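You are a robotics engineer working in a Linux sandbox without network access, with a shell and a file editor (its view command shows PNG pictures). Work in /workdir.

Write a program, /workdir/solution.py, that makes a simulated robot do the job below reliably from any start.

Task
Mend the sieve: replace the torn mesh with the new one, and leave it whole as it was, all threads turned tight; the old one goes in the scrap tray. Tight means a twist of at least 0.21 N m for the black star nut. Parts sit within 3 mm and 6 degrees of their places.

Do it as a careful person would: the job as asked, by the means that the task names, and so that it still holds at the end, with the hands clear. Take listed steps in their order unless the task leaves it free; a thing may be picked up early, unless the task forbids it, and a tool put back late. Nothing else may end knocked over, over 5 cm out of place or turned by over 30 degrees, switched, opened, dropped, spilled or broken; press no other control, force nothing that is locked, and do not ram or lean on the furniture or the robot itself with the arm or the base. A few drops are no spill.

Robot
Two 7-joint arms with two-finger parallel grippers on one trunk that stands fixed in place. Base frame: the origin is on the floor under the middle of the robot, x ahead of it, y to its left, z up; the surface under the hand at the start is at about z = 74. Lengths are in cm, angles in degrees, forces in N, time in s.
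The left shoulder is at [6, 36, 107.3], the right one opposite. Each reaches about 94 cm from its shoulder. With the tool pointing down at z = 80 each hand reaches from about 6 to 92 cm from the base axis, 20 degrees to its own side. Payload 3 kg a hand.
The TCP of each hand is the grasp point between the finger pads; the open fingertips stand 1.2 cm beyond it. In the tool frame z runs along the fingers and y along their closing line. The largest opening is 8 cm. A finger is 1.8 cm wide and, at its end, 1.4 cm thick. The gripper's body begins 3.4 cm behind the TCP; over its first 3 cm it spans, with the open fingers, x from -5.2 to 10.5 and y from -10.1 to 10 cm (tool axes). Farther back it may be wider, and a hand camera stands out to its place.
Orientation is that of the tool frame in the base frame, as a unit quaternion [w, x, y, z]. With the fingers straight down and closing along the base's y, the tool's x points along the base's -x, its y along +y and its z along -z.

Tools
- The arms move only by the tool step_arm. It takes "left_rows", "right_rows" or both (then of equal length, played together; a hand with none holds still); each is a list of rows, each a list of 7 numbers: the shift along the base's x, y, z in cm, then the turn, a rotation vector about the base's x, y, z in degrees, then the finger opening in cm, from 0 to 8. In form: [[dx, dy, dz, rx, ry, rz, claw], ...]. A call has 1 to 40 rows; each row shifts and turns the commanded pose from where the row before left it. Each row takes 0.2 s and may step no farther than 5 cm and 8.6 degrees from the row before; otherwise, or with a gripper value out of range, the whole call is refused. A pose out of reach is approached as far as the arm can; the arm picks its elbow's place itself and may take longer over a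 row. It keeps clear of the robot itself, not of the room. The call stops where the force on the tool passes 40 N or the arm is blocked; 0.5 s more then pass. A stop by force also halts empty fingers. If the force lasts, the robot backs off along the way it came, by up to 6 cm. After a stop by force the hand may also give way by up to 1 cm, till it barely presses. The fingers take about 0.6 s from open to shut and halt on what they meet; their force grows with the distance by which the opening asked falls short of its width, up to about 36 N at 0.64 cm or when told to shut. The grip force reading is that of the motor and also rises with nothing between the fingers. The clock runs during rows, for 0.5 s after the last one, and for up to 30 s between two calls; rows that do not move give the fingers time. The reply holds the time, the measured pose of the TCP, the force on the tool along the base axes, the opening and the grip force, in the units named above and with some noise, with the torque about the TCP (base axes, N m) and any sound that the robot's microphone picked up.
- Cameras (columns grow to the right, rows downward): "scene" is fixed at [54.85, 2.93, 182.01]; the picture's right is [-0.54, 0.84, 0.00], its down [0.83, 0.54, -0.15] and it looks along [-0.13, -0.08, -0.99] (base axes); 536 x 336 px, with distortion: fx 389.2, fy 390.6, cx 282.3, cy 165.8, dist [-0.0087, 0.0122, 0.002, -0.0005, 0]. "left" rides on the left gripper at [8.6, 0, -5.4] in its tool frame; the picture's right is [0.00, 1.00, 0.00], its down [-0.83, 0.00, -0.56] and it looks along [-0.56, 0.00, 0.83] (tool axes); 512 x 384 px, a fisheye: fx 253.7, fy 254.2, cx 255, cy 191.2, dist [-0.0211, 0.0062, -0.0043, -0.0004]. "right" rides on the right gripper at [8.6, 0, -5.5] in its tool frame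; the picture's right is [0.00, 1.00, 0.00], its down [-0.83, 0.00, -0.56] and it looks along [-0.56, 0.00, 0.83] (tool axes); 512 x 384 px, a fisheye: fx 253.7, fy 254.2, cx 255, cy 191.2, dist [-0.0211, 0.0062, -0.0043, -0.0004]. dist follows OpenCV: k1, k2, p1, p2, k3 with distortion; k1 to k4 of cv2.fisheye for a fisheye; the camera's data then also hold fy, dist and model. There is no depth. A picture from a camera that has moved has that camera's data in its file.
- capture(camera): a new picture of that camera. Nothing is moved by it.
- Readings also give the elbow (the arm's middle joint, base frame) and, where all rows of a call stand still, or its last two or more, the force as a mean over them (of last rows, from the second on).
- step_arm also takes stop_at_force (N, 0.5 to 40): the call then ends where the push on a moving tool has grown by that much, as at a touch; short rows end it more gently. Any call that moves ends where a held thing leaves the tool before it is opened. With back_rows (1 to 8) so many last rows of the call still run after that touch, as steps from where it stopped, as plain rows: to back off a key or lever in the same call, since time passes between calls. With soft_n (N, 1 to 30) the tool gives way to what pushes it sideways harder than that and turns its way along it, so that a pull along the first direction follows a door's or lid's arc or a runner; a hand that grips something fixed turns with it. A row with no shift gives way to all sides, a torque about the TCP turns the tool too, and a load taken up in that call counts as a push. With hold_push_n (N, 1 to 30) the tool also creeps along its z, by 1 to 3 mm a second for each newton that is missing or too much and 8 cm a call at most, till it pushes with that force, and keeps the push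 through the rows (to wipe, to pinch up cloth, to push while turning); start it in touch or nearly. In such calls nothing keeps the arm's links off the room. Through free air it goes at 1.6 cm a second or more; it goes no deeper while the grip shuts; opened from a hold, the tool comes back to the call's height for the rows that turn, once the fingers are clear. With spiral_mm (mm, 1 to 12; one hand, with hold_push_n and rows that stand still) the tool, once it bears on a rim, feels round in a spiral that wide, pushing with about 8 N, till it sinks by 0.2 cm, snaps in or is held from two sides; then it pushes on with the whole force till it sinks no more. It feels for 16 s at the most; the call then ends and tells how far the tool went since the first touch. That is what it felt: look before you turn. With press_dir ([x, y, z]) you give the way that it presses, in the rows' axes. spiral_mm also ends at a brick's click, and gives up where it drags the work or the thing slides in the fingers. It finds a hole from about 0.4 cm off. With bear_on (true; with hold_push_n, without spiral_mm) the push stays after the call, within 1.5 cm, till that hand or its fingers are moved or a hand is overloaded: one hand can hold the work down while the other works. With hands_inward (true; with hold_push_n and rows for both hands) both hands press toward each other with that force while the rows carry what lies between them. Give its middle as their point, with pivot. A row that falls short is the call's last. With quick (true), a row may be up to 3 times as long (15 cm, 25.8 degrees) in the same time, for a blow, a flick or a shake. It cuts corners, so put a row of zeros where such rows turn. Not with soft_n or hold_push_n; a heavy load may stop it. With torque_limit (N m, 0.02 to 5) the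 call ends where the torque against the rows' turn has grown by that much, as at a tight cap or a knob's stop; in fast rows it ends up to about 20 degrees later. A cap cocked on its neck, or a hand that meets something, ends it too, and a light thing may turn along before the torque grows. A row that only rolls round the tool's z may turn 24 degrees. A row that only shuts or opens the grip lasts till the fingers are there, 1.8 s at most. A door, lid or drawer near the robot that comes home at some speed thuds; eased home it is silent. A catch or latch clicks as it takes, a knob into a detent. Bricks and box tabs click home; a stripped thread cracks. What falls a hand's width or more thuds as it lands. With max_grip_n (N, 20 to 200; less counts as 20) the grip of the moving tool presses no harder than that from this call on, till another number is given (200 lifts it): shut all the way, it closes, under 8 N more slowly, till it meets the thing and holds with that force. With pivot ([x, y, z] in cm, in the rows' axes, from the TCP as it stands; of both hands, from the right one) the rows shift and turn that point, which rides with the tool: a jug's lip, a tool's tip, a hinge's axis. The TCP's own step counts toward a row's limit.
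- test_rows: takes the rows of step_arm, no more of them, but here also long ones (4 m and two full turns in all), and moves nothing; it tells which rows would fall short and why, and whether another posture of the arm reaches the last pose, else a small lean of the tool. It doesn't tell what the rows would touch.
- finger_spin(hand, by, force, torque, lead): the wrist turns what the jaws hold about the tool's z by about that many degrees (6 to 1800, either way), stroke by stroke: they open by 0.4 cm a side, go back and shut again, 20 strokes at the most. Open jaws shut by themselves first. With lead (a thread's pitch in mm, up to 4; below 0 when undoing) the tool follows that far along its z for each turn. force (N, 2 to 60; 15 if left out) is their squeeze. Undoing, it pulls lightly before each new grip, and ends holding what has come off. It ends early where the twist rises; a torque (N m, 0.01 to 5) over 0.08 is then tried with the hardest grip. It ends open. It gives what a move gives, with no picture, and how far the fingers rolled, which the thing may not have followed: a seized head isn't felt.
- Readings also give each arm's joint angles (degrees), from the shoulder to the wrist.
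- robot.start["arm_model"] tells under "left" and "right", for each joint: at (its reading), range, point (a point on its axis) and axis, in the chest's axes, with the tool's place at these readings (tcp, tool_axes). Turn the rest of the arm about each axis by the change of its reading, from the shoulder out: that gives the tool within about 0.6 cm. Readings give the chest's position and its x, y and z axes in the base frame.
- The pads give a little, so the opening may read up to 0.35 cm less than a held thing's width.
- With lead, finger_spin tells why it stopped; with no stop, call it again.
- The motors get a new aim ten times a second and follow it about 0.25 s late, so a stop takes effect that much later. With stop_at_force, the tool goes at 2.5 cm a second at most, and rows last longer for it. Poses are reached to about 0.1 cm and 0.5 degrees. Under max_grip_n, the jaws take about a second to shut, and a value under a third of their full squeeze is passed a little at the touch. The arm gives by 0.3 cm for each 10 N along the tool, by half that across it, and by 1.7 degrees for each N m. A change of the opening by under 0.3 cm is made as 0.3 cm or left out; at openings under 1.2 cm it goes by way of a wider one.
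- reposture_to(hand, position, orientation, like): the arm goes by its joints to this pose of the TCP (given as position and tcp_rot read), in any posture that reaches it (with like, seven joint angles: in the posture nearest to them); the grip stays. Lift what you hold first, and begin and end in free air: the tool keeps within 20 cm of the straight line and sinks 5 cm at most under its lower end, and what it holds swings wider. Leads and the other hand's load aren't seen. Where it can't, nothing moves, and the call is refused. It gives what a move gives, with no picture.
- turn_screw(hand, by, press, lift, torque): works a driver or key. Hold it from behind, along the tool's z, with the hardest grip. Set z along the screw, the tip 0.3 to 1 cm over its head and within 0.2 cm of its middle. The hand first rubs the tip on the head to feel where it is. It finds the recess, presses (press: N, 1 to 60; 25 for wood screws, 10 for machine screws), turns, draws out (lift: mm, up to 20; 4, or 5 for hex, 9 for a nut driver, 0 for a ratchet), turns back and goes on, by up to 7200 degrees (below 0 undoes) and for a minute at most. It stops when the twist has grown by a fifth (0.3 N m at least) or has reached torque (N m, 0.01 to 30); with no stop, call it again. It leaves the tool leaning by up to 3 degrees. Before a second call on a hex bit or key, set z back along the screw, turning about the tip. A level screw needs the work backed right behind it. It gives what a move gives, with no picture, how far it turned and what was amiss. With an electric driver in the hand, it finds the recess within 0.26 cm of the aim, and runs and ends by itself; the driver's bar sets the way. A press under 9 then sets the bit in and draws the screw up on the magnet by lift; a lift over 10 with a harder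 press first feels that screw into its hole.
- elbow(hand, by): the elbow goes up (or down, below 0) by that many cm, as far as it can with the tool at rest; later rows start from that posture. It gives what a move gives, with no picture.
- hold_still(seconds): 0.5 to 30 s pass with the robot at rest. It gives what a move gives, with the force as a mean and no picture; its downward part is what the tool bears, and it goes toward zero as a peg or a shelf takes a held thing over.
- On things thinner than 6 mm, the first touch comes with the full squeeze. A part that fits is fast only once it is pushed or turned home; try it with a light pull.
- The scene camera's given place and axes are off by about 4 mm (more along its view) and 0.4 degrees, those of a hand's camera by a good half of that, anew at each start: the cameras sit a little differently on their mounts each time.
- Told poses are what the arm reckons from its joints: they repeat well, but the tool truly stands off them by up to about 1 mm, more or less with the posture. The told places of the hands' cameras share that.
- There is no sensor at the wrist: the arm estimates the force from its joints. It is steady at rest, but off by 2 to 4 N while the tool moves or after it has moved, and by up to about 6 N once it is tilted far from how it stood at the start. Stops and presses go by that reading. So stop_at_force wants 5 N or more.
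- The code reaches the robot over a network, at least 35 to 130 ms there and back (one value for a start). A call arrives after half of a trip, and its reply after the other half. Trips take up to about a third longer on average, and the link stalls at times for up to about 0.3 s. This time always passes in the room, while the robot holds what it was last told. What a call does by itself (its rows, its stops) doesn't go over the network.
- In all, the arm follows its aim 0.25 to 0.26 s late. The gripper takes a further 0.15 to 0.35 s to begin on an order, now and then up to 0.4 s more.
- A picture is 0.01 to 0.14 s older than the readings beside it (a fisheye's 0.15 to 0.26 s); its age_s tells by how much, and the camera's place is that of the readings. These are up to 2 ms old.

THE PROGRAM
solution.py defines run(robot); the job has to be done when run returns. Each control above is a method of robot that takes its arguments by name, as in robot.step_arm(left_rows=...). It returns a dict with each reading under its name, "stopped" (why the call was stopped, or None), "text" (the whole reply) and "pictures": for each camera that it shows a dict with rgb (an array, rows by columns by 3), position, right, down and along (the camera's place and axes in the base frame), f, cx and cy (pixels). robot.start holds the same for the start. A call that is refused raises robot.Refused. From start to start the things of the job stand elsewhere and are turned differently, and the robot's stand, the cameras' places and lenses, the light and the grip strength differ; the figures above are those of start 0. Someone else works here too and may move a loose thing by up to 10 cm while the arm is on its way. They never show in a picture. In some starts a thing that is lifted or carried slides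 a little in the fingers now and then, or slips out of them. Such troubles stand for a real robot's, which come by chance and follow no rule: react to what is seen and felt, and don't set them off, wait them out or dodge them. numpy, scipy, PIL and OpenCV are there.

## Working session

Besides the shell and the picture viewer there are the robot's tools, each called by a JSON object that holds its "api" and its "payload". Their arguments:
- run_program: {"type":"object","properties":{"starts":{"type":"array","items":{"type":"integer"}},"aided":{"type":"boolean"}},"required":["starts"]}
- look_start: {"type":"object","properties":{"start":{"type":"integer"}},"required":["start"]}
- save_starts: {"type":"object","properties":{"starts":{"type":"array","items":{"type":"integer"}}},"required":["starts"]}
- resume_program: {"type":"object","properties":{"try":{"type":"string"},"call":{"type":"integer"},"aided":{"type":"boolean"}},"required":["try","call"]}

Start 0 reads:
t: 0.0
left_position: [56.41, 27.31, 104.8]
left_tcp_rot: [0.0, 0.0, 1.0, 0.0]
left_force: [0.0, 0.0, 0.0]
left_wrist_torque: [0.0, 0.0, 0.0]
left_gripper_width: 8.02
left_grip_force: 0.0
left_joint angles: [4.7, -4.7, 5.0, 127.7, 0.5, 57.0, 9.5]
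left_elbow: [11.5, 34.8, 139.49]
right_position: [51.05, -28.07, 101.71]
right_tcp_rot: [0.0, 0.0, 1.0, 0.0]
right_force: [0.0, 0.0, 0.0]
right_wrist_torque: [0.0, 0.0, 0.0]
right_gripper_width: 8.02
right_grip_force: 0.0
right_joint angles: [5.2, -11.6, 4.7, 140.1, 1.2, 51.5, 9.1]
right_elbow: [7.6, -35.21, 139.9]
chest position: [-0.01, 0.01, 107.3]
chest axes: [[1.0, 0.0, 0.0], [0.0, 1.0, 0.0], [0.0, 0.0, 1.0]]
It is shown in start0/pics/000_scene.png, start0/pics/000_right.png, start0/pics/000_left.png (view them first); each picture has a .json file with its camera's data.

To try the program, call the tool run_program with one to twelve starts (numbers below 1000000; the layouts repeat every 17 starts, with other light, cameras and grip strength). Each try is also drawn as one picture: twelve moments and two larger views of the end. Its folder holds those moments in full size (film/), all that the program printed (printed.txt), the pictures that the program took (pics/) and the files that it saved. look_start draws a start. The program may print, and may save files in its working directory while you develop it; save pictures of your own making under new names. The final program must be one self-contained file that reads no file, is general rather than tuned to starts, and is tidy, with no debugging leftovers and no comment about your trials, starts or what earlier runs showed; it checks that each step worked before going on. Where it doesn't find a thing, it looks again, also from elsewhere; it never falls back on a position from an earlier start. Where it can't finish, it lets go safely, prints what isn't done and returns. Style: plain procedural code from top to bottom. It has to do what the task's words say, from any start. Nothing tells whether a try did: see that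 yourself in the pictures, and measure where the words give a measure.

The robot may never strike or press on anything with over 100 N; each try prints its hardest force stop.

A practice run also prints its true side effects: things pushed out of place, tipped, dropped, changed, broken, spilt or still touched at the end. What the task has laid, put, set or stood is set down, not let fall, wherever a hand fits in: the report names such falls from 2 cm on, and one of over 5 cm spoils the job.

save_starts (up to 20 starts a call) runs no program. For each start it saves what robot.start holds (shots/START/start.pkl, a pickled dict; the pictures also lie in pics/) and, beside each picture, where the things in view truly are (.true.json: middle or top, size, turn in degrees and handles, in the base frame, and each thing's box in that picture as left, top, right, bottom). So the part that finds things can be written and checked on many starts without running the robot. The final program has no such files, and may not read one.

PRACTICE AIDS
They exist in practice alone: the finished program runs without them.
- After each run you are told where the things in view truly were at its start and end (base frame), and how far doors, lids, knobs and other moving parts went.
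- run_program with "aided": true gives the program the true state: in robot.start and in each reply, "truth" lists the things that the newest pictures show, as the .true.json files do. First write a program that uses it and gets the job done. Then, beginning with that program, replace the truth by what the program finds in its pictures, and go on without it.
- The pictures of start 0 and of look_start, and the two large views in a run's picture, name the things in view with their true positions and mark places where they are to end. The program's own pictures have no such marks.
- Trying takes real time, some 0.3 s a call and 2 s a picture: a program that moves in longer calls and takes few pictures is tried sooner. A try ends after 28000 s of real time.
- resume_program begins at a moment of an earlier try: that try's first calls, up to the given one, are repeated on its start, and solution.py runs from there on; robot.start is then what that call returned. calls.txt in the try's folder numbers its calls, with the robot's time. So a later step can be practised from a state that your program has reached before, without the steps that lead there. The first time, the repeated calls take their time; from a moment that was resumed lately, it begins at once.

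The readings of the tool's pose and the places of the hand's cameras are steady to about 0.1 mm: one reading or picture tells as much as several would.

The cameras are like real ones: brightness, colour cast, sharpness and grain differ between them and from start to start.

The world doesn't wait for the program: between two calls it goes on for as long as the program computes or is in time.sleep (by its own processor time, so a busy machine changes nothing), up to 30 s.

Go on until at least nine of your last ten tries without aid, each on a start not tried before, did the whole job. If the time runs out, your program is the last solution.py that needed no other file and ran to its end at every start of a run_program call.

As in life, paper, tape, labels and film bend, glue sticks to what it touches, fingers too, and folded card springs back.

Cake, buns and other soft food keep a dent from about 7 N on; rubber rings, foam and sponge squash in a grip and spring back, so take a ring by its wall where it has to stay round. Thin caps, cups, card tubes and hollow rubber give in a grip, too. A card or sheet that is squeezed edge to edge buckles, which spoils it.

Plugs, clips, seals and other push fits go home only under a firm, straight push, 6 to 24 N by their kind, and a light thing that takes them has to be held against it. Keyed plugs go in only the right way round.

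```bash
cd /workdir; ls -laR . | head -50; cat start0/pics/*.json; nproc; free -g; python3 -c "import cv2, numpy, scipy; print(cv2.__version__, numpy.__version__, scipy.__version__)"
```

```text
.:
total 16
drwxr-xr-x  4 agent agent 4096 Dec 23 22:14 .
drwxr-xr-x 22 root  root  4096 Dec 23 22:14 ..
drwxr-xr-x  2 agent agent 4096 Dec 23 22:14 pics
drwxr-xr-x  3 agent agent 4096 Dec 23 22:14 start0

./pics:
total 8
drwxr-xr-x 2 agent agent 4096 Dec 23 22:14 .
drwxr-xr-x 4 agent agent 4096 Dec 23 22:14 ..

./start0:
total 12
drwxr-xr-x 3 agent agent 4096 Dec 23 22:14 .
drwxr-xr-x 4 agent agent 4096 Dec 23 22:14 ..
drwxr-xr-x 2 agent agent 4096 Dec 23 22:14 pics

./start0/pics:
total 752
drwxr-xr-x 2 agent agent   4096 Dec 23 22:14 .
drwxr-xr-x 3 agent agent   4096 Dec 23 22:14 ..
-rw-r--r-- 1 agent agent    269 Jan  1  1970 000_left.json
-rw-r--r-- 1 agent agent 257693 Jan  1  1970 000_left.png
-rw-r--r-- 1 agent agent    274 Jan  1  1970 000_right.json
-rw-r--r-- 1 agent agent 233871 Jan  1  1970 000_right.png
-rw-r--r-- 1 agent agent    273 Jan  1  1970 000_scene.json
-rw-r--r-- 1 agent agent 251037 Jan  1  1970 000_scene.png
{"position": [47.86, 27.26, 110.28], "right": [-0.0007, 1.0, 0.0001], "down": [0.8258, 0.0006, 0.564], "along": [0.564, 0.0005, -0.8258], "f": 253.7, "cx": 255.0, "cy": 191.2, "fy": 254.2, "dist": [-0.0211, 0.0062, -0.0043, -0.0004], "model": "fisheye", "age_s": 0.229}{"position": [42.46, -28.11, 107.09], "right": [-0.0003, 1.0, -0.0003], "down": [0.8262, 0.0004, 0.5634], "along": [0.5634, -0.0001, -0.8262], "f": 253.7, "cx": 255.0, "cy": 191.2, "fy": 254.2, "dist": [-0.0211, 0.0062, -0.0043, -0.0004], "model": "fisheye", "age_s": 0.213}{"position": [54.85, 2.93, 182.01], "right": [-0.5416, 0.8406, 0.0], "down": [0.8305, 0.5351, -0.1549], "along": [-0.1302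, -0.0839, -0.9879], "f": 389.2, "cx": 282.3, "cy": 165.8, "fy": 390.6, "dist": [-0.0087, 0.0122, 0.002, -0.0005, 0], "model": "radial", "age_s": 0.016}2
               total        used        free      shared  buff/cache   available
Mem:               3           0           3           0           0           3
Swap:              0           0           0
4.12.0 2.3.5 1.16.1
```

View /workdir/start0/pics/000_scene.png

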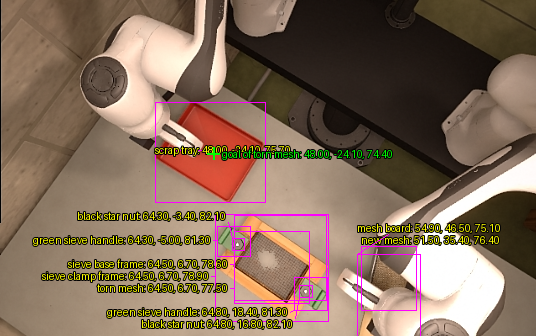

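View /workdir/start0/pics/000_right.png

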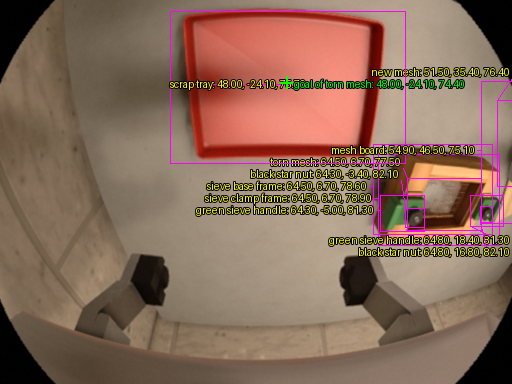

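View /workdir/start0/pics/000_left.png

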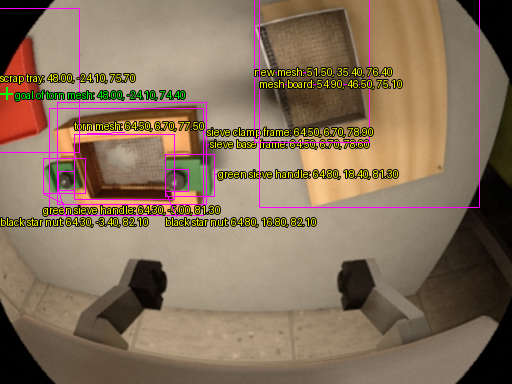

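{"api": "save_starts", "payload": {"starts": [0,1,2,3,4,5,6,7,8,9,10,11,12,13,14,15,16]}}

```text
shots/0: start.pkl, pics/000_scene.true.json, pics/000_right.true.json, pics/000_left.true.json
shots/1: start.pkl, pics/000_scene.true.json, pics/000_right.true.json, pics/000_left.true.json
shots/2: start.pkl, pics/000_scene.true.json, pics/000_right.true.json, pics/000_left.true.json
shots/3: start.pkl, pics/000_scene.true.json, pics/000_right.true.json, pics/000_left.true.json
shots/4: start.pkl, pics/000_scene.true.json, pics/000_right.true.json, pics/000_left.true.json
shots/5: start.pkl, pics/000_scene.true.json, pics/000_right.true.json, pics/000_left.true.json
shots/6: start.pkl, pics/000_scene.true.json, pics/000_right.true.json, pics/000_left.true.json
shots/7: start.pkl, pics/000_scene.true.json, pics/000_right.true.json, pics/000_left.true.json
shots/8: start.pkl, pics/000_scene.true.json, pics/000_right.true.json, pics/000_left.true.json
shots/9: start.pkl, pics/000_scene.true.json, pics/000_right.true.json, pics/000_left.true.json
shots/10: start.pkl, pics/000_scene.true.json, pics/000_right.true.json, pics/000_left.true.json
shots/11: start.pkl, pics/000_scene.true.json, pics/000_right.true.json, pics/000_left.true.json
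shots/12: start.pkl, pics/000_scene.true.json, pics/000_right.true.json, pics/000_left.true.json
shots/13: start.pkl, pics/000_scene.true.json, pics/000_right.true.json, pics/000_left.true.json
shots/14: start.pkl, pics/000_scene.true.json, pics/000_right.true.json, pics/000_left.true.json
shots/15: start.pkl, pics/000_scene.true.json, pics/000_right.true.json, pics/000_left.true.json
shots/16: start.pkl, pics/000_scene.true.json, pics/000_right.true.json, pics/000_left.true.json
```

```bash
cd /workdir; ls -R shots | head -30; ls pics | head; cat shots/0/pics/*scene*.true.json 2>/dev/null || find . -name "*.true.json" | head
```

```text
shots:
0
1
10
11
12
13
14
15
16
2
3
4
5
6
7
8
9

shots/0:
pics
start.pkl

shots/0/pics:
000_left.json
000_left.png
000_left.true.json
000_right.json
000_right.png
000_right.true.json
{"time_s": 0.0, "things": [{"name": "sieve base frame", "centre": [64.5, 6.7, 78.6], "size": [24.0, 16.0, 9.2], "yaw": -91.0, "tilt": 0, "foot_top_z": [74.0, 83.2], "box": [234, 215, 326, 300]}, {"name": "new mesh", "centre": [51.5, 35.4, 76.4], "size": [16.1, 11.9, 3.0], "yaw": -163.0, "tilt": 0, "foot_top_z": [74.9, 77.9], "box": [361, 246, 416, 310]}, {"name": "sieve clamp frame", "centre": [64.5, 6.7, 78.9], "size": [24.0, 16.0, 2.9], "yaw": -91.0, "tilt": 0, "foot_top_z": [77.5, 80.4], "box": [215, 214, 328, 321]}, {"name": "green sieve handle", "centre": [64.8, 18.4, 81.3], "size": [6.4, 5.0, 2.8], "yaw": 89.0, "tilt": 0, "foot_top_z": [79.9, 82.7], "box": [294, 277, 327, 310]}, {"name": "green sieve handle", "centre": [64.3, -5.0, 81.3], "size": [6.4, 5.0, 2.8], "yaw": -91.0, "tilt": 0, "foot_top_z": [79.9, 82.7], "box": [217, 226, 250, 256]}, {"name": "black star nut", "centre": [64.8, 16.8, 82.1], "size": [3.0, 3.0, 1.6], "yaw": -91.0, "tilt": 0,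 "foot_top_z": [81.3, 82.9], "box": [299, 285, 312, 297]}, {"name": "black star nut", "centre": [64.3, -3.4, 82.1], "size": [3.0, 3.0, 1.6], "yaw": -91.0, "tilt": 0, "foot_top_z": [81.3, 82.9], "box": [232, 238, 244, 250]}, {"name": "torn mesh", "centre": [64.5, 6.7, 77.5], "size": [16.1, 11.9, 3.0], "yaw": -91.0, "tilt": 0, "foot_top_z": [76.0, 79.0], "box": [234, 231, 309, 303]}, {"name": "scrap tray", "top": [48.0, -24.1, 74.4], "size": [23.4, 18.4], "yaw": -89.0}, {"name": "scrap tray", "centre": [48.0, -24.1, 75.7], "size": [24.0, 19.0, 3.5], "yaw": -89.0, "tilt": 0, "foot_top_z": [74.0, 77.5], "box": [155, 102, 265, 202]}, {"name": "mesh board", "centre": [54.9, 46.5, 75.1], "size": [28.5, 34.0, 2.3], "yaw": -74.0, "tilt": 0, "foot_top_z": [74.0, 76.3], "box": [357, 254, 420, 341]}]}
```

```bash
cd /workdir; python3 -c "
import pickle, json
d=pickle.load(open('shots/0/start.pkl','rb'))
for k,v in d.items():
    if k=='pictures':
        for c,p in v.items(): print(c,{a:(b if a!='rgb' else b.shape) for a,b in p.items()})
    else: print(k,v)
for s in range(17):
    print('---',s)
    d=pickle.load(open(f'shots/{s}/start.pkl','rb'))
    print(d['left_position'],d['right_position'],d['pictures']['scene']['position'],d['pictures']['scene']['along'])
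    t=json.load(open(f'shots/{s}/pics/000_scene.true.json'))
    for th in t['things']:
        print('  ',th['name'],th.get('centre',th.get('top')),th['size'],th['yaw'],th.get('foot_top_z'))
"
```

```text
stopped None
text t: 0.0
left_position: [56.41, 27.31, 104.8]
left_tcp_rot: [0.0, 0.0, 1.0, 0.0]
left_force: [0.0, 0.0, 0.0]
left_wrist_torque: [0.0, 0.0, 0.0]
left_gripper_width: 8.02
left_grip_force: 0.0
left_joint angles: [4.7, -4.7, 5.0, 127.7, 0.5, 57.0, 9.5]
left_elbow: [11.5, 34.8, 139.49]
right_position: [51.05, -28.07, 101.71]
right_tcp_rot: [0.0, 0.0, 1.0, 0.0]
right_force: [0.0, 0.0, 0.0]
right_wrist_torque: [0.0, 0.0, 0.0]
right_gripper_width: 8.02
right_grip_force: 0.0
right_joint angles: [5.2, -11.6, 4.7, 140.1, 1.2, 51.5, 9.1]
right_elbow: [7.6, -35.21, 139.9]
chest position: [-0.01, 0.01, 107.3]
chest axes: [[1.0, 0.0, 0.0], [0.0, 1.0, 0.0], [0.0, 0.0, 1.0]]
t 0.0
left_position [56.41, 27.31, 104.8]
left_tcp_rot [0.0, 0.0, 1.0, 0.0]
left_force [0.0, 0.0, 0.0]
left_wrist_torque [0.0, 0.0, 0.0]
left_gripper_width 8.02
left_grip_force 0.0
left_joint angles [4.7, -4.7, 5.0, 127.7, 0.5, 57.0, 9.5]
left_elbow [11.5, 34.8, 139.49]
right_position [51.05, -28.07, 101.71]
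right_tcp_rot [0.0, 0.0, 1.0, 0.0]
right_force [0.0, 0.0, 0.0]
right_wrist_torque [0.0, 0.0, 0.0]
right_gripper_width 8.02
right_grip_force 0.0
right_joint angles [5.2, -11.6, 4.7, 140.1, 1.2, 51.5, 9.1]
right_elbow [7.6, -35.21, 139.9]
chest position [-0.01, 0.01, 107.3]
chest axes [[1.0, 0.0, 0.0], [0.0, 1.0, 0.0], [0.0, 0.0, 1.0]]
scene {'position': array([ 54.85,   2.93, 182.01]), 'right': array([-0.5416,  0.8406,  0.    ]), 'down': array([ 0.8305,  0.5351, -0.1549]), 'along': array([-0.1302, -0.0839, -0.9879]), 'f': 389.2, 'cx': 282.3, 'cy': 165.8, 'fy': 390.6, 'dist': array([-0.0087,  0.0122,  0.002 , -0.0005,  0.    ]), 'model': 'radial', 'age_s': 0.016, 'rgb': (336, 536, 3)}
right {'position': array([ 42.46, -28.11, 107.09]), 'right': array([-3.e-04,  1.e+00, -3.e-04]), 'down': array([8.262e-01, 4.000e-04, 5.634e-01]), 'along': array([ 5.634e-01, -1.000e-04, -8.262e-01]), 'f': 253.7, 'cx': 255.0, 'cy': 191.2, 'fy': 254.2, 'dist': array([-0.0211,  0.0062, -0.0043, -0.0004]), 'model': 'fisheye', 'age_s': 0.213, 'rgb': (384, 512, 3)}
left {'position': array([ 47.86,  27.26, 110.28]), 'right': array([-7.e-04,  1.e+00,  1.e-04]), 'down': array([8.258e-01, 6.000e-04, 5.640e-01]), 'along': array([ 5.640e-01,  5.000e-04, -8.258e-01]), 'f': 253.7, 'cx': 255.0, 'cy': 191.2, 'fy': 254.2, 'dist': array([-0.0211,  0.0062, -0.0043, -0.0004]), 'model': 'fisheye', 'age_s': 0.229, 'rgb': (384, 512, 3)}
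arm_model {'left': {'at': [4.68, -4.71, 5.04, 127.66, 0.48, 57.0, 9.49], 'range': [[-164.0, 164.0], [-99.0, 99.0], [-164.0, 164.0], [6.0, 174.0], [-164.0, 164.0], [-33.0, 179.0], [-209.0, 119.0]], 'point': [[6.0, 36.0, 0.0], [6.0, 36.0, 0.0], [3.41, 36.21, 31.49], [11.52, 34.82, 32.17], [47.72, 28.73, 18.19], [47.72, 28.73, 18.19], [56.4, 27.29, 7.5]], 'axis': [[0.0, 0.0, -1.0], [0.0817, 0.9967, 0.0], [0.0818, -0.0067, -0.9966], [0.1686, 0.9857, 0.0072], [-0.8276, 0.1376, 0.5442], [0.164, 0.9865, 0.0001], [-0.0006, 0.0, 1.0]], 'slides': [False, False, False, False, False, False, False], 'tcp': [56.41, 27.29, -2.5], 'tool_axes': [[-1.0, -0.0008, -0.0006], [-0.0008, 1.0, 0.0], [0.0006, 0.0, -1.0]]}, 'right': {'at': [5.22, -11.57, 4.7, 140.08, 1.19, 51.48, 9.07], 'range': [[-164.0, 164.0], [-99.0, 99.0], [-164.0, 164.0], [6.0, 174.0], [-164.0, 164.0], [-33.0, 179.0], [-209.0, 119.0]], 'point': [[6.0, -36.0, 0.0], [6.0, -36.0, 0.0], [-0.31, -36.58, 30.96], [7.65, -35.17, 32.61], [42.35, -29.45, 15.13], [42.35, -29.45, 15.13], [51.04, -28.07, 4.43]], 'axis': [[0.0, 0.0, 1.0], [-0.091, 0.9958, 0.0], [-0.1998, -0.0183, 0.9797], [-0.1706, 0.9852, -0.0164], [0.7724, 0.1234, -0.6231], [-0.1579, 0.9875, -0.0002], [-0.0003, -0.0003, -1.0]], 'slides': [False, False, False, False, False, False, False], 'tcp': [51.04, -28.07, -5.57], 'tool_axes': [[-1.0, -0.0003, 0.0003], [-0.0003, 1.0, -0.0003], [-0.0003, -0.0003, -1.0]]}}
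--- 0
[56.41, 27.31, 104.8] [51.05, -28.07, 101.71] [ 54.85   2.93 182.01] [-0.1302 -0.0839 -0.9879]
   sieve base frame [64.5, 6.7, 78.6] [24.0, 16.0, 9.2] -91.0 [74.0, 83.2]
   new mesh [51.5, 35.4, 76.4] [16.1, 11.9, 3.0] -163.0 [74.9, 77.9]
   sieve clamp frame [64.5, 6.7, 78.9] [24.0, 16.0, 2.9] -91.0 [77.5, 80.4]
   green sieve handle [64.8, 18.4, 81.3] [6.4, 5.0, 2.8] 89.0 [79.9, 82.7]
   green sieve handle [64.3, -5.0, 81.3] [6.4, 5.0, 2.8] -91.0 [79.9, 82.7]
   black star nut [64.8, 16.8, 82.1] [3.0, 3.0, 1.6] -91.0 [81.3, 82.9]
   black star nut [64.3, -3.4, 82.1] [3.0, 3.0, 1.6] -91.0 [81.3, 82.9]
   torn mesh [64.5, 6.7, 77.5] [16.1, 11.9, 3.0] -91.0 [76.0, 79.0]
   scrap tray [48.0, -24.1, 74.4] [23.4, 18.4] -89.0 None
   scrap tray [48.0, -24.1, 75.7] [24.0, 19.0, 3.5] -89.0 [74.0, 77.5]
   mesh board [54.9, 46.5, 75.1] [28.5, 34.0, 2.3] -74.0 [74.0, 76.3]
--- 1
[45.53, 25.78, 111.22] [63.22, -15.88, 101.88] [ 88.75  46.25 211.46] [-0.2772 -0.2765 -0.9202]
   sieve base frame [58.6, 12.6, 78.6] [24.0, 16.0, 9.2] -112.0 [74.0, 83.2]
   new mesh [64.6, 47.1, 76.4] [16.1, 11.9, 3.0] -148.0 [74.9, 77.9]
   sieve clamp frame [58.6, 12.6, 78.9] [24.0, 16.0, 2.9] -112.0 [77.5, 80.4]
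   green sieve handle [62.9, 23.5, 81.3] [6.4, 5.0, 2.8] 68.0 [79.9, 82.7]
   green sieve handle [54.2, 1.7, 81.3] [6.4, 5.0, 2.8] -112.0 [79.9, 82.7]
   black star nut [62.3, 22.0, 82.1] [3.0, 3.0, 1.6] -112.0 [81.3, 82.9]
   black star nut [54.8, 3.2, 82.1] [3.0, 3.0, 1.6] -112.0 [81.3, 82.9]
   torn mesh [58.6, 12.6, 77.5] [16.1, 11.9, 3.0] -112.0 [76.0, 79.0]
   scrap tray [54.0, -16.6, 74.4] [23.4, 18.4] -100.0 None
   scrap tray [54.0, -16.6, 75.7] [24.0, 19.0, 3.5] -100.0 [74.0, 77.5]
   mesh board [57.7, 46.4, 75.1] [28.5, 34.0, 2.3] -103.0 [74.0, 76.3]
--- 2
[52.56, 38.02, 110.64] [56.69, -16.86, 100.9] [ 65.49   9.93 186.52] [-0.1031 -0.0323 -0.9942]
   sieve base frame [62.9, 16.9, 78.6] [24.0, 16.0, 9.2] -93.0 [74.0, 83.2]
   new mesh [63.8, 43.0, 76.4] [16.1, 11.9, 3.0] -10.0 [74.9, 77.9]
   sieve clamp frame [62.9, 16.9, 78.9] [24.0, 16.0, 2.9] -93.0 [77.5, 80.4]
   green sieve handle [63.6, 28.5, 81.3] [6.4, 5.0, 2.8] 87.0 [79.9, 82.7]
   green sieve handle [62.3, 5.2, 81.3] [6.4, 5.0, 2.8] -93.0 [79.9, 82.7]
   black star nut [63.5, 26.9, 82.1] [3.0, 3.0, 1.6] -93.0 [81.3, 82.9]
   black star nut [62.3, 6.8, 82.1] [3.0, 3.0, 1.6] -93.0 [81.3, 82.9]
   torn mesh [62.9, 16.9, 77.5] [16.1, 11.9, 3.0] -93.0 [76.0, 79.0]
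   scrap tray [63.1, -18.0, 74.4] [23.4, 18.4] -121.0 None
   scrap tray [63.1, -18.0, 75.7] [24.0, 19.0, 3.5] -121.0 [74.0, 77.5]
   mesh board [62.3, 52.8, 75.1] [28.5, 34.0, 2.3] -104.0 [74.0, 76.3]
--- 3
[51.28, 35.9, 109.32] [62.23, -18.38, 104.01] [ 58.74  -2.83 188.48] [-0.0483  0.1453 -0.9882]
   sieve base frame [62.5, 15.4, 78.6] [24.0, 16.0, 9.2] -63.0 [74.0, 83.2]
   new mesh [59.7, 51.1, 76.4] [16.1, 11.9, 3.0] -148.0 [74.9, 77.9]
   sieve clamp frame [62.5, 15.4, 78.9] [24.0, 16.0, 2.9] -63.0 [77.5, 80.4]
   green sieve handle [57.1, 25.8, 81.3] [6.4, 5.0, 2.8] 117.0 [79.9, 82.7]
   green sieve handle [67.9, 5.0, 81.3] [6.4, 5.0, 2.8] -63.0 [79.9, 82.7]
   black star nut [57.8, 24.4, 82.1] [3.0, 3.0, 1.6] -63.0 [81.3, 82.9]
   black star nut [67.1, 6.5, 82.1] [3.0, 3.0, 1.6] -63.0 [81.3, 82.9]
   torn mesh [62.5, 15.4, 77.5] [16.1, 11.9, 3.0] -63.0 [76.0, 79.0]
   scrap tray [59.7, -17.8, 74.4] [23.4, 18.4] -70.0 None
   scrap tray [59.7, -17.8, 75.7] [24.0, 19.0, 3.5] -70.0 [74.0, 77.5]
   mesh board [63.9, 52.9, 75.1] [28.5, 34.0, 2.3] -82.0 [74.0, 76.3]
--- 4
[50.52, 22.04, 103.0] [63.9, -26.11, 108.36] [ 78.34  14.09 175.19] [-0.4047 -0.1165 -0.907 ]
   sieve base frame [54.4, 5.7, 78.6] [24.0, 16.0, 9.2] -90.0 [74.0, 83.2]
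   new mesh [50.0, 33.4, 76.4] [16.1, 11.9, 3.0] -132.0 [74.9, 77.9]
   sieve clamp frame [54.4, 5.7, 78.9] [24.0, 16.0, 2.9] -90.0 [77.5, 80.4]
   green sieve handle [54.4, 17.4, 81.3] [6.4, 5.0, 2.8] 90.0 [79.9, 82.7]
   green sieve handle [54.3, -6.0, 81.3] [6.4, 5.0, 2.8] -90.0 [79.9, 82.7]
   black star nut [54.4, 15.8, 82.1] [3.0, 3.0, 1.6] -90.0 [81.3, 82.9]
   black star nut [54.3, -4.4, 82.1] [3.0, 3.0, 1.6] -90.0 [81.3, 82.9]
   torn mesh [54.4, 5.7, 77.5] [16.1, 11.9, 3.0] -90.0 [76.0, 79.0]
   scrap tray [48.0, -21.5, 74.4] [23.4, 18.4] -85.0 None
   mesh board [55.2, 40.3, 75.1] [28.5, 34.0, 2.3] -86.0 [74.0, 76.3]
   scrap tray [48.0, -21.5, 75.7] [24.0, 19.0, 3.5] -85.0 [74.0, 77.5]
--- 5
[54.61, 27.26, 103.73] [58.94, -10.08, 109.7] [ 91.17   7.74 180.24] [-0.3923  0.0189 -0.9196]
   sieve base frame [55.5, 15.3, 78.6] [24.0, 16.0, 9.2] -68.0 [74.0, 83.2]
   new mesh [53.3, 44.3, 76.4] [16.1, 11.9, 3.0] -89.0 [74.9, 77.9]
   sieve clamp frame [55.5, 15.3, 78.9] [24.0, 16.0, 2.9] -68.0 [77.5, 80.4]
   green sieve handle [51.2, 26.2, 81.3] [6.4, 5.0, 2.8] 112.0 [79.9, 82.7]
   green sieve handle [59.8, 4.4, 81.3] [6.4, 5.0, 2.8] -68.0 [79.9, 82.7]
   black star nut [51.8, 24.7, 82.1] [3.0, 3.0, 1.6] -68.0 [81.3, 82.9]
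   black star nut [59.2, 5.9, 82.1] [3.0, 3.0, 1.6] -68.0 [81.3, 82.9]
   torn mesh [55.5, 15.3, 77.5] [16.1, 11.9, 3.0] -68.0 [76.0, 79.0]
   scrap tray [62.5, -16.1, 74.4] [23.4, 18.4] -114.0 None
   scrap tray [62.5, -16.1, 75.7] [24.0, 19.0, 3.5] -114.0 [74.0, 77.5]
   mesh board [61.3, 46.6, 75.1] [28.5, 34.0, 2.3] -94.0 [74.0, 76.3]
--- 6
[46.57, 31.69, 101.47] [53.39, -18.4, 107.16] [ 64.42  14.65 184.42] [-0.1508  0.0017 -0.9886]
   sieve base frame [56.4, 16.5, 78.6] [24.0, 16.0, 9.2] -61.0 [74.0, 83.2]
   new mesh [54.3, 53.3, 76.4] [16.1, 11.9, 3.0] -97.0 [74.9, 77.9]
   sieve clamp frame [56.4, 16.5, 78.9] [24.0, 16.0, 2.9] -61.0 [77.5, 80.4]
   green sieve handle [50.9, 26.7, 81.3] [6.4, 5.0, 2.8] 119.0 [79.9, 82.7]
   green sieve handle [62.0, 6.2, 81.3] [6.4, 5.0, 2.8] -61.0 [79.9, 82.7]
   black star nut [51.6, 25.3, 82.1] [3.0, 3.0, 1.6] -61.0 [81.3, 82.9]
   black star nut [61.3, 7.6, 82.1] [3.0, 3.0, 1.6] -61.0 [81.3, 82.9]
   torn mesh [56.4, 16.5, 77.5] [16.1, 11.9, 3.0] -61.0 [76.0, 79.0]
   scrap tray [51.8, -12.0, 74.4] [23.4, 18.4] -89.0 None
   scrap tray [51.8, -12.0, 75.7] [24.0, 19.0, 3.5] -89.0 [74.0, 77.5]
   mesh board [55.4, 51.9, 75.1] [28.5, 34.0, 2.3] -93.0 [74.0, 76.3]
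--- 7
[46.68, 33.46, 107.67] [57.97, -12.5, 109.85] [ 77.16  43.25 183.2 ] [-0.1654 -0.3007 -0.9393]
   sieve base frame [59.8, 17.8, 78.6] [24.0, 16.0, 9.2] -44.0 [74.0, 83.2]
   new mesh [63.7, 51.8, 76.4] [16.1, 11.9, 3.0] 94.0 [74.9, 77.9]
   sieve clamp frame [59.8, 17.8, 78.9] [24.0, 16.0, 2.9] -44.0 [77.5, 80.4]
   green sieve handle [51.3, 25.9, 81.3] [6.4, 5.0, 2.8] 136.0 [79.9, 82.7]
   green sieve handle [68.3, 9.8, 81.3] [6.4, 5.0, 2.8] -44.0 [79.9, 82.7]
   black star nut [52.5, 24.8, 82.1] [3.0, 3.0, 1.6] -44.0 [81.3, 82.9]
   black star nut [67.1, 10.9, 82.1] [3.0, 3.0, 1.6] -44.0 [81.3, 82.9]
   torn mesh [59.8, 17.8, 77.5] [16.1, 11.9, 3.0] -44.0 [76.0, 79.0]
   scrap tray [63.5, -16.0, 74.4] [23.4, 18.4] -103.0 None
   scrap tray [63.5, -16.0, 75.7] [24.0, 19.0, 3.5] -103.0 [74.0, 77.5]
   mesh board [59.2, 48.4, 75.1] [28.5, 34.0, 2.3] -89.0 [74.0, 76.3]
--- 8
[51.28, 30.0, 110.23] [62.1, -14.54, 105.94] [ 64.68  21.97 185.93] [-0.0456 -0.115  -0.9923]
   sieve base frame [66.5, 13.2, 78.6] [24.0, 16.0, 9.2] -110.0 [74.0, 83.2]
   new mesh [65.7, 48.9, 76.4] [16.1, 11.9, 3.0] 173.0 [74.9, 77.9]
   sieve clamp frame [66.5, 13.2, 78.9] [24.0, 16.0, 2.9] -110.0 [77.5, 80.4]
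   green sieve handle [70.5, 24.2, 81.3] [6.4, 5.0, 2.8] 70.0 [79.9, 82.7]
   green sieve handle [62.5, 2.2, 81.3] [6.4, 5.0, 2.8] -110.0 [79.9, 82.7]
   black star nut [70.0, 22.7, 82.1] [3.0, 3.0, 1.6] -110.0 [81.3, 82.9]
   black star nut [63.0, 3.7, 82.1] [3.0, 3.0, 1.6] -110.0 [81.3, 82.9]
   torn mesh [66.5, 13.2, 77.5] [16.1, 11.9, 3.0] -110.0 [76.0, 79.0]
   scrap tray [65.0, -17.8, 74.4] [23.4, 18.4] -90.0 None
   scrap tray [65.0, -17.8, 75.7] [24.0, 19.0, 3.5] -90.0 [74.0, 77.5]
   mesh board [60.5, 46.6, 75.1] [28.5, 34.0, 2.3] -93.0 [74.0, 76.3]
--- 9
[59.41, 30.51, 103.94] [52.51, -17.73, 101.33] [ 81.25  -7.21 181.48] [-0.2183  0.1427 -0.9654]
   sieve base frame [62.6, 11.6, 78.6] [24.0, 16.0, 9.2] -73.0 [74.0, 83.2]
   new mesh [59.7, 47.4, 76.4] [16.1, 11.9, 3.0] -62.0 [74.9, 77.9]
   sieve clamp frame [62.6, 11.6, 78.9] [24.0, 16.0, 2.9] -73.0 [77.5, 80.4]
   green sieve handle [59.1, 22.8, 81.3] [6.4, 5.0, 2.8] 107.0 [79.9, 82.7]
   green sieve handle [66.1, 0.4, 81.3] [6.4, 5.0, 2.8] -73.0 [79.9, 82.7]
   black star nut [59.6, 21.2, 82.1] [3.0, 3.0, 1.6] -73.0 [81.3, 82.9]
   black star nut [65.6, 1.9, 82.1] [3.0, 3.0, 1.6] -73.0 [81.3, 82.9]
   torn mesh [62.6, 11.6, 77.5] [16.1, 11.9, 3.0] -73.0 [76.0, 79.0]
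   scrap tray [53.8, -20.6, 74.4] [23.4, 18.4] -99.0 None
   scrap tray [53.8, -20.6, 75.7] [24.0, 19.0, 3.5] -99.0 [74.0, 77.5]
   mesh board [60.2, 44.8, 75.1] [28.5, 34.0, 2.3] -93.0 [74.0, 76.3]
--- 10
[46.13, 25.06, 106.74] [56.7, -14.14, 103.28] [ 79.3   35.76 212.88] [-0.2713 -0.2313 -0.9343]
   sieve base frame [47.6, 14.4, 78.6] [24.0, 16.0, 9.2] -85.0 [74.0, 83.2]
   new mesh [54.4, 41.6, 76.4] [16.1, 11.9, 3.0] 115.0 [74.9, 77.9]
   sieve clamp frame [47.6, 14.4, 78.9] [24.0, 16.0, 2.9] -85.0 [77.5, 80.4]
   green sieve handle [46.6, 26.1, 81.3] [6.4, 5.0, 2.8] 95.0 [79.9, 82.7]
   green sieve handle [48.6, 2.8, 81.3] [6.4, 5.0, 2.8] -85.0 [79.9, 82.7]
   black star nut [46.8, 24.5, 82.1] [3.0, 3.0, 1.6] -85.0 [81.3, 82.9]
   black star nut [48.4, 4.4, 82.1] [3.0, 3.0, 1.6] -85.0 [81.3, 82.9]
   torn mesh [47.6, 14.4, 77.5] [16.1, 11.9, 3.0] -85.0 [76.0, 79.0]
   scrap tray [48.3, -15.6, 74.4] [23.4, 18.4] -113.0 None
   scrap tray [48.3, -15.6, 75.7] [24.0, 19.0, 3.5] -113.0 [74.0, 77.5]
   mesh board [52.4, 50.5, 75.1] [28.5, 34.0, 2.3] -83.0 [74.0, 76.3]
--- 11
[41.26, 32.32, 108.62] [64.81, -15.47, 102.02] [ 54.81  14.9  189.98] [-0.1275  0.0252 -0.9915]
   sieve base frame [56.1, 18.3, 78.6] [24.0, 16.0, 9.2] -69.0 [74.0, 83.2]
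   new mesh [52.1, 58.6, 76.4] [16.1, 11.9, 3.0] -161.0 [74.9, 77.9]
   sieve clamp frame [56.1, 18.3, 78.9] [24.0, 16.0, 2.9] -69.0 [77.5, 80.4]
   green sieve handle [51.8, 29.2, 81.3] [6.4, 5.0, 2.8] 111.0 [79.9, 82.7]
   green sieve handle [60.4, 7.4, 81.3] [6.4, 5.0, 2.8] -69.0 [79.9, 82.7]
   black star nut [52.4, 27.7, 82.1] [3.0, 3.0, 1.6] -69.0 [81.3, 82.9]
   black star nut [59.8, 8.9, 82.1] [3.0, 3.0, 1.6] -69.0 [81.3, 82.9]
   torn mesh [56.1, 18.3, 77.5] [16.1, 11.9, 3.0] -69.0 [76.0, 79.0]
   scrap tray [52.3, -16.5, 74.4] [23.4, 18.4] -89.0 None
   scrap tray [52.3, -16.5, 75.7] [24.0, 19.0, 3.5] -89.0 [74.0, 77.5]
   mesh board [51.8, 52.7, 75.1] [28.5, 34.0, 2.3] -84.0 [74.0, 76.3]
--- 12
[49.16, 21.73, 109.39] [58.35, -12.57, 101.12] [ 84.01  16.66 219.11] [-0.2676 -0.0593 -0.9617]
   sieve base frame [54.9, 13.3, 78.6] [24.0, 16.0, 9.2] -75.0 [74.0, 83.2]
   new mesh [55.6, 44.1, 76.4] [16.1, 11.9, 3.0] -67.0 [74.9, 77.9]
   sieve clamp frame [54.9, 13.3, 78.9] [24.0, 16.0, 2.9] -75.0 [77.5, 80.4]
   green sieve handle [52.0, 24.6, 81.3] [6.4, 5.0, 2.8] 105.0 [79.9, 82.7]
   green sieve handle [57.9, 1.9, 81.3] [6.4, 5.0, 2.8] -75.0 [79.9, 82.7]
   black star nut [52.4, 23.0, 82.1] [3.0, 3.0, 1.6] -75.0 [81.3, 82.9]
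   black star nut [57.5, 3.5, 82.1] [3.0, 3.0, 1.6] -75.0 [81.3, 82.9]
   torn mesh [54.9, 13.3, 77.5] [16.1, 11.9, 3.0] -75.0 [76.0, 79.0]
   scrap tray [60.9, -20.0, 74.4] [23.4, 18.4] -86.0 None
   scrap tray [60.9, -20.0, 75.7] [24.0, 19.0, 3.5] -86.0 [74.0, 77.5]
--- 13
[51.13, 28.34, 108.32] [65.23, -19.15, 109.67] [ 57.04  28.17 179.66] [-0.0078 -0.2098 -0.9777]
   sieve base frame [68.4, 10.5, 78.6] [24.0, 16.0, 9.2] -133.0 [74.0, 83.2]
   new mesh [68.6, 38.3, 76.4] [16.1, 11.9, 3.0] -3.0 [74.9, 77.9]
   sieve clamp frame [68.4, 10.5, 78.9] [24.0, 16.0, 2.9] -133.0 [77.5, 80.4]
   green sieve handle [76.3, 19.1, 81.3] [6.4, 5.0, 2.8] 47.0 [79.9, 82.7]
   green sieve handle [60.4, 1.9, 81.3] [6.4, 5.0, 2.8] -133.0 [79.9, 82.7]
   black star nut [75.2, 17.9, 82.1] [3.0, 3.0, 1.6] -133.0 [81.3, 82.9]
   black star nut [61.5, 3.1, 82.1] [3.0, 3.0, 1.6] -133.0 [81.3, 82.9]
   torn mesh [68.4, 10.5, 77.5] [16.1, 11.9, 3.0] -133.0 [76.0, 79.0]
   scrap tray [62.6, -19.6, 74.4] [23.4, 18.4] -98.0 None
   scrap tray [62.6, -19.6, 75.7] [24.0, 19.0, 3.5] -98.0 [74.0, 77.5]
   mesh board [70.9, 45.6, 75.1] [28.5, 34.0, 2.3] -110.0 [74.0, 76.3]
--- 14
[64.28, 26.47, 110.92] [60.25, -28.28, 107.12] [ 81.72   1.72 179.54] [-0.254  -0.0156 -0.9671]
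   sieve base frame [70.2, 5.0, 78.6] [24.0, 16.0, 9.2] -128.0 [74.0, 83.2]
   new mesh [58.0, 32.9, 76.4] [16.1, 11.9, 3.0] -52.0 [74.9, 77.9]
   sieve clamp frame [70.2, 5.0, 78.9] [24.0, 16.0, 2.9] -128.0 [77.5, 80.4]
   green sieve handle [77.5, 14.2, 81.3] [6.4, 5.0, 2.8] 52.0 [79.9, 82.7]
   green sieve handle [63.0, -4.2, 81.3] [6.4, 5.0, 2.8] -128.0 [79.9, 82.7]
   black star nut [76.5, 13.0, 82.1] [3.0, 3.0, 1.6] -128.0 [81.3, 82.9]
   black star nut [64.0, -2.9, 82.1] [3.0, 3.0, 1.6] -128.0 [81.3, 82.9]
   torn mesh [70.2, 5.0, 77.5] [16.1, 11.9, 3.0] -128.0 [76.0, 79.0]
   scrap tray [62.7, -23.2, 74.4] [23.4, 18.4] -89.0 None
   scrap tray [62.7, -23.2, 75.7] [24.0, 19.0, 3.5] -89.0 [74.0, 77.5]
   mesh board [59.4, 36.6, 75.1] [28.5, 34.0, 2.3] -87.0 [74.0, 76.3]
--- 15
[43.48, 29.14, 110.33] [61.92, -15.36, 103.59] [ 78.72  -1.44 181.14] [-0.1677  0.1596 -0.9728]
   sieve base frame [61.7, 15.3, 78.6] [24.0, 16.0, 9.2] -64.0 [74.0, 83.2]
   new mesh [72.6, 46.5, 76.4] [16.1, 11.9, 3.0] 61.0 [74.9, 77.9]
   sieve clamp frame [61.7, 15.3, 78.9] [24.0, 16.0, 2.9] -64.0 [77.5, 80.4]
   green sieve handle [56.6, 25.8, 81.3] [6.4, 5.0, 2.8] 116.0 [79.9, 82.7]
   green sieve handle [66.8, 4.8, 81.3] [6.4, 5.0, 2.8] -64.0 [79.9, 82.7]
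   black star nut [57.3, 24.4, 82.1] [3.0, 3.0, 1.6] -64.0 [81.3, 82.9]
   black star nut [66.1, 6.2, 82.1] [3.0, 3.0, 1.6] -64.0 [81.3, 82.9]
   torn mesh [61.7, 15.3, 77.5] [16.1, 11.9, 3.0] -64.0 [76.0, 79.0]
   scrap tray [63.7, -13.5, 74.4] [23.4, 18.4] -94.0 None
   scrap tray [63.7, -13.5, 75.7] [24.0, 19.0, 3.5] -94.0 [74.0, 77.5]
--- 16
[55.72, 14.68, 106.06] [56.4, -23.59, 101.68] [ 94.81 -12.1  219.03] [-0.2823  0.124  -0.9513]
   sieve base frame [50.4, 4.8, 78.6] [24.0, 16.0, 9.2] -114.0 [74.0, 83.2]
   new mesh [53.2, 44.9, 76.4] [16.1, 11.9, 3.0] -55.0 [74.9, 77.9]
   sieve clamp frame [50.4, 4.8, 78.9] [24.0, 16.0, 2.9] -114.0 [77.5, 80.4]
   green sieve handle [55.2, 15.5, 81.3] [6.4, 5.0, 2.8] 66.0 [79.9, 82.7]
   green sieve handle [45.6, -5.9, 81.3] [6.4, 5.0, 2.8] -114.0 [79.9, 82.7]
   black star nut [54.5, 14.0, 82.1] [3.0, 3.0, 1.6] -114.0 [81.3, 82.9]
   black star nut [46.3, -4.4, 82.1] [3.0, 3.0, 1.6] -114.0 [81.3, 82.9]
   torn mesh [50.4, 4.8, 77.5] [16.1, 11.9, 3.0] -114.0 [76.0, 79.0]
   scrap tray [57.6, -27.1, 74.4] [23.4, 18.4] -111.0 None
   scrap tray [57.6, -27.1, 75.7] [24.0, 19.0, 3.5] -111.0 [74.0, 77.5]
   mesh board [56.9, 43.4, 75.1] [28.5, 34.0, 2.3] -95.0 [74.0, 76.3]
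```

```bash
cd /workdir; mkdir -p view; cat > mont.py <<'EOF'
import sys, cv2, numpy as np
def montage(imgs, cols, out=None, scale=1.0):
    h=max(i.shape[0] for i in imgs); w=max(i.shape[1] for i in imgs)
    rows=(len(imgs)+cols-1)//cols
    M=np.zeros((rows*h,cols*w,3),np.uint8)
    for k,i in enumerate(imgs):
        r,c=divmod(k,cols); M[r*h:r*h+i.shape[0],c*w:c*w+i.shape[1]]=i
    if scale!=1: M=cv2.resize(M,None,fx=scale,fy=scale,interpolation=cv2.INTER_CUBIC if scale>1 else cv2.INTER_AREA)
    if out: cv2.imwrite(out,M)
    return M
if __name__=='__main__':
    out=sys.argv[1]; cols=int(sys.argv[2]); scale=float(sys.argv[3])
    montage([cv2.imread(f) for f in sys.argv[4:]],cols,out,scale)
EOF
python3 mont.py view/a.png 3 1 shots/{0,1,2,3,4,5,6,7,8}/pics/000_left.png
python3 mont.py view/b.png 3 1 shots/{0,1,2,3,4,5,6,7,8}/pics/000_scene.png
```

```text
(no output)
```

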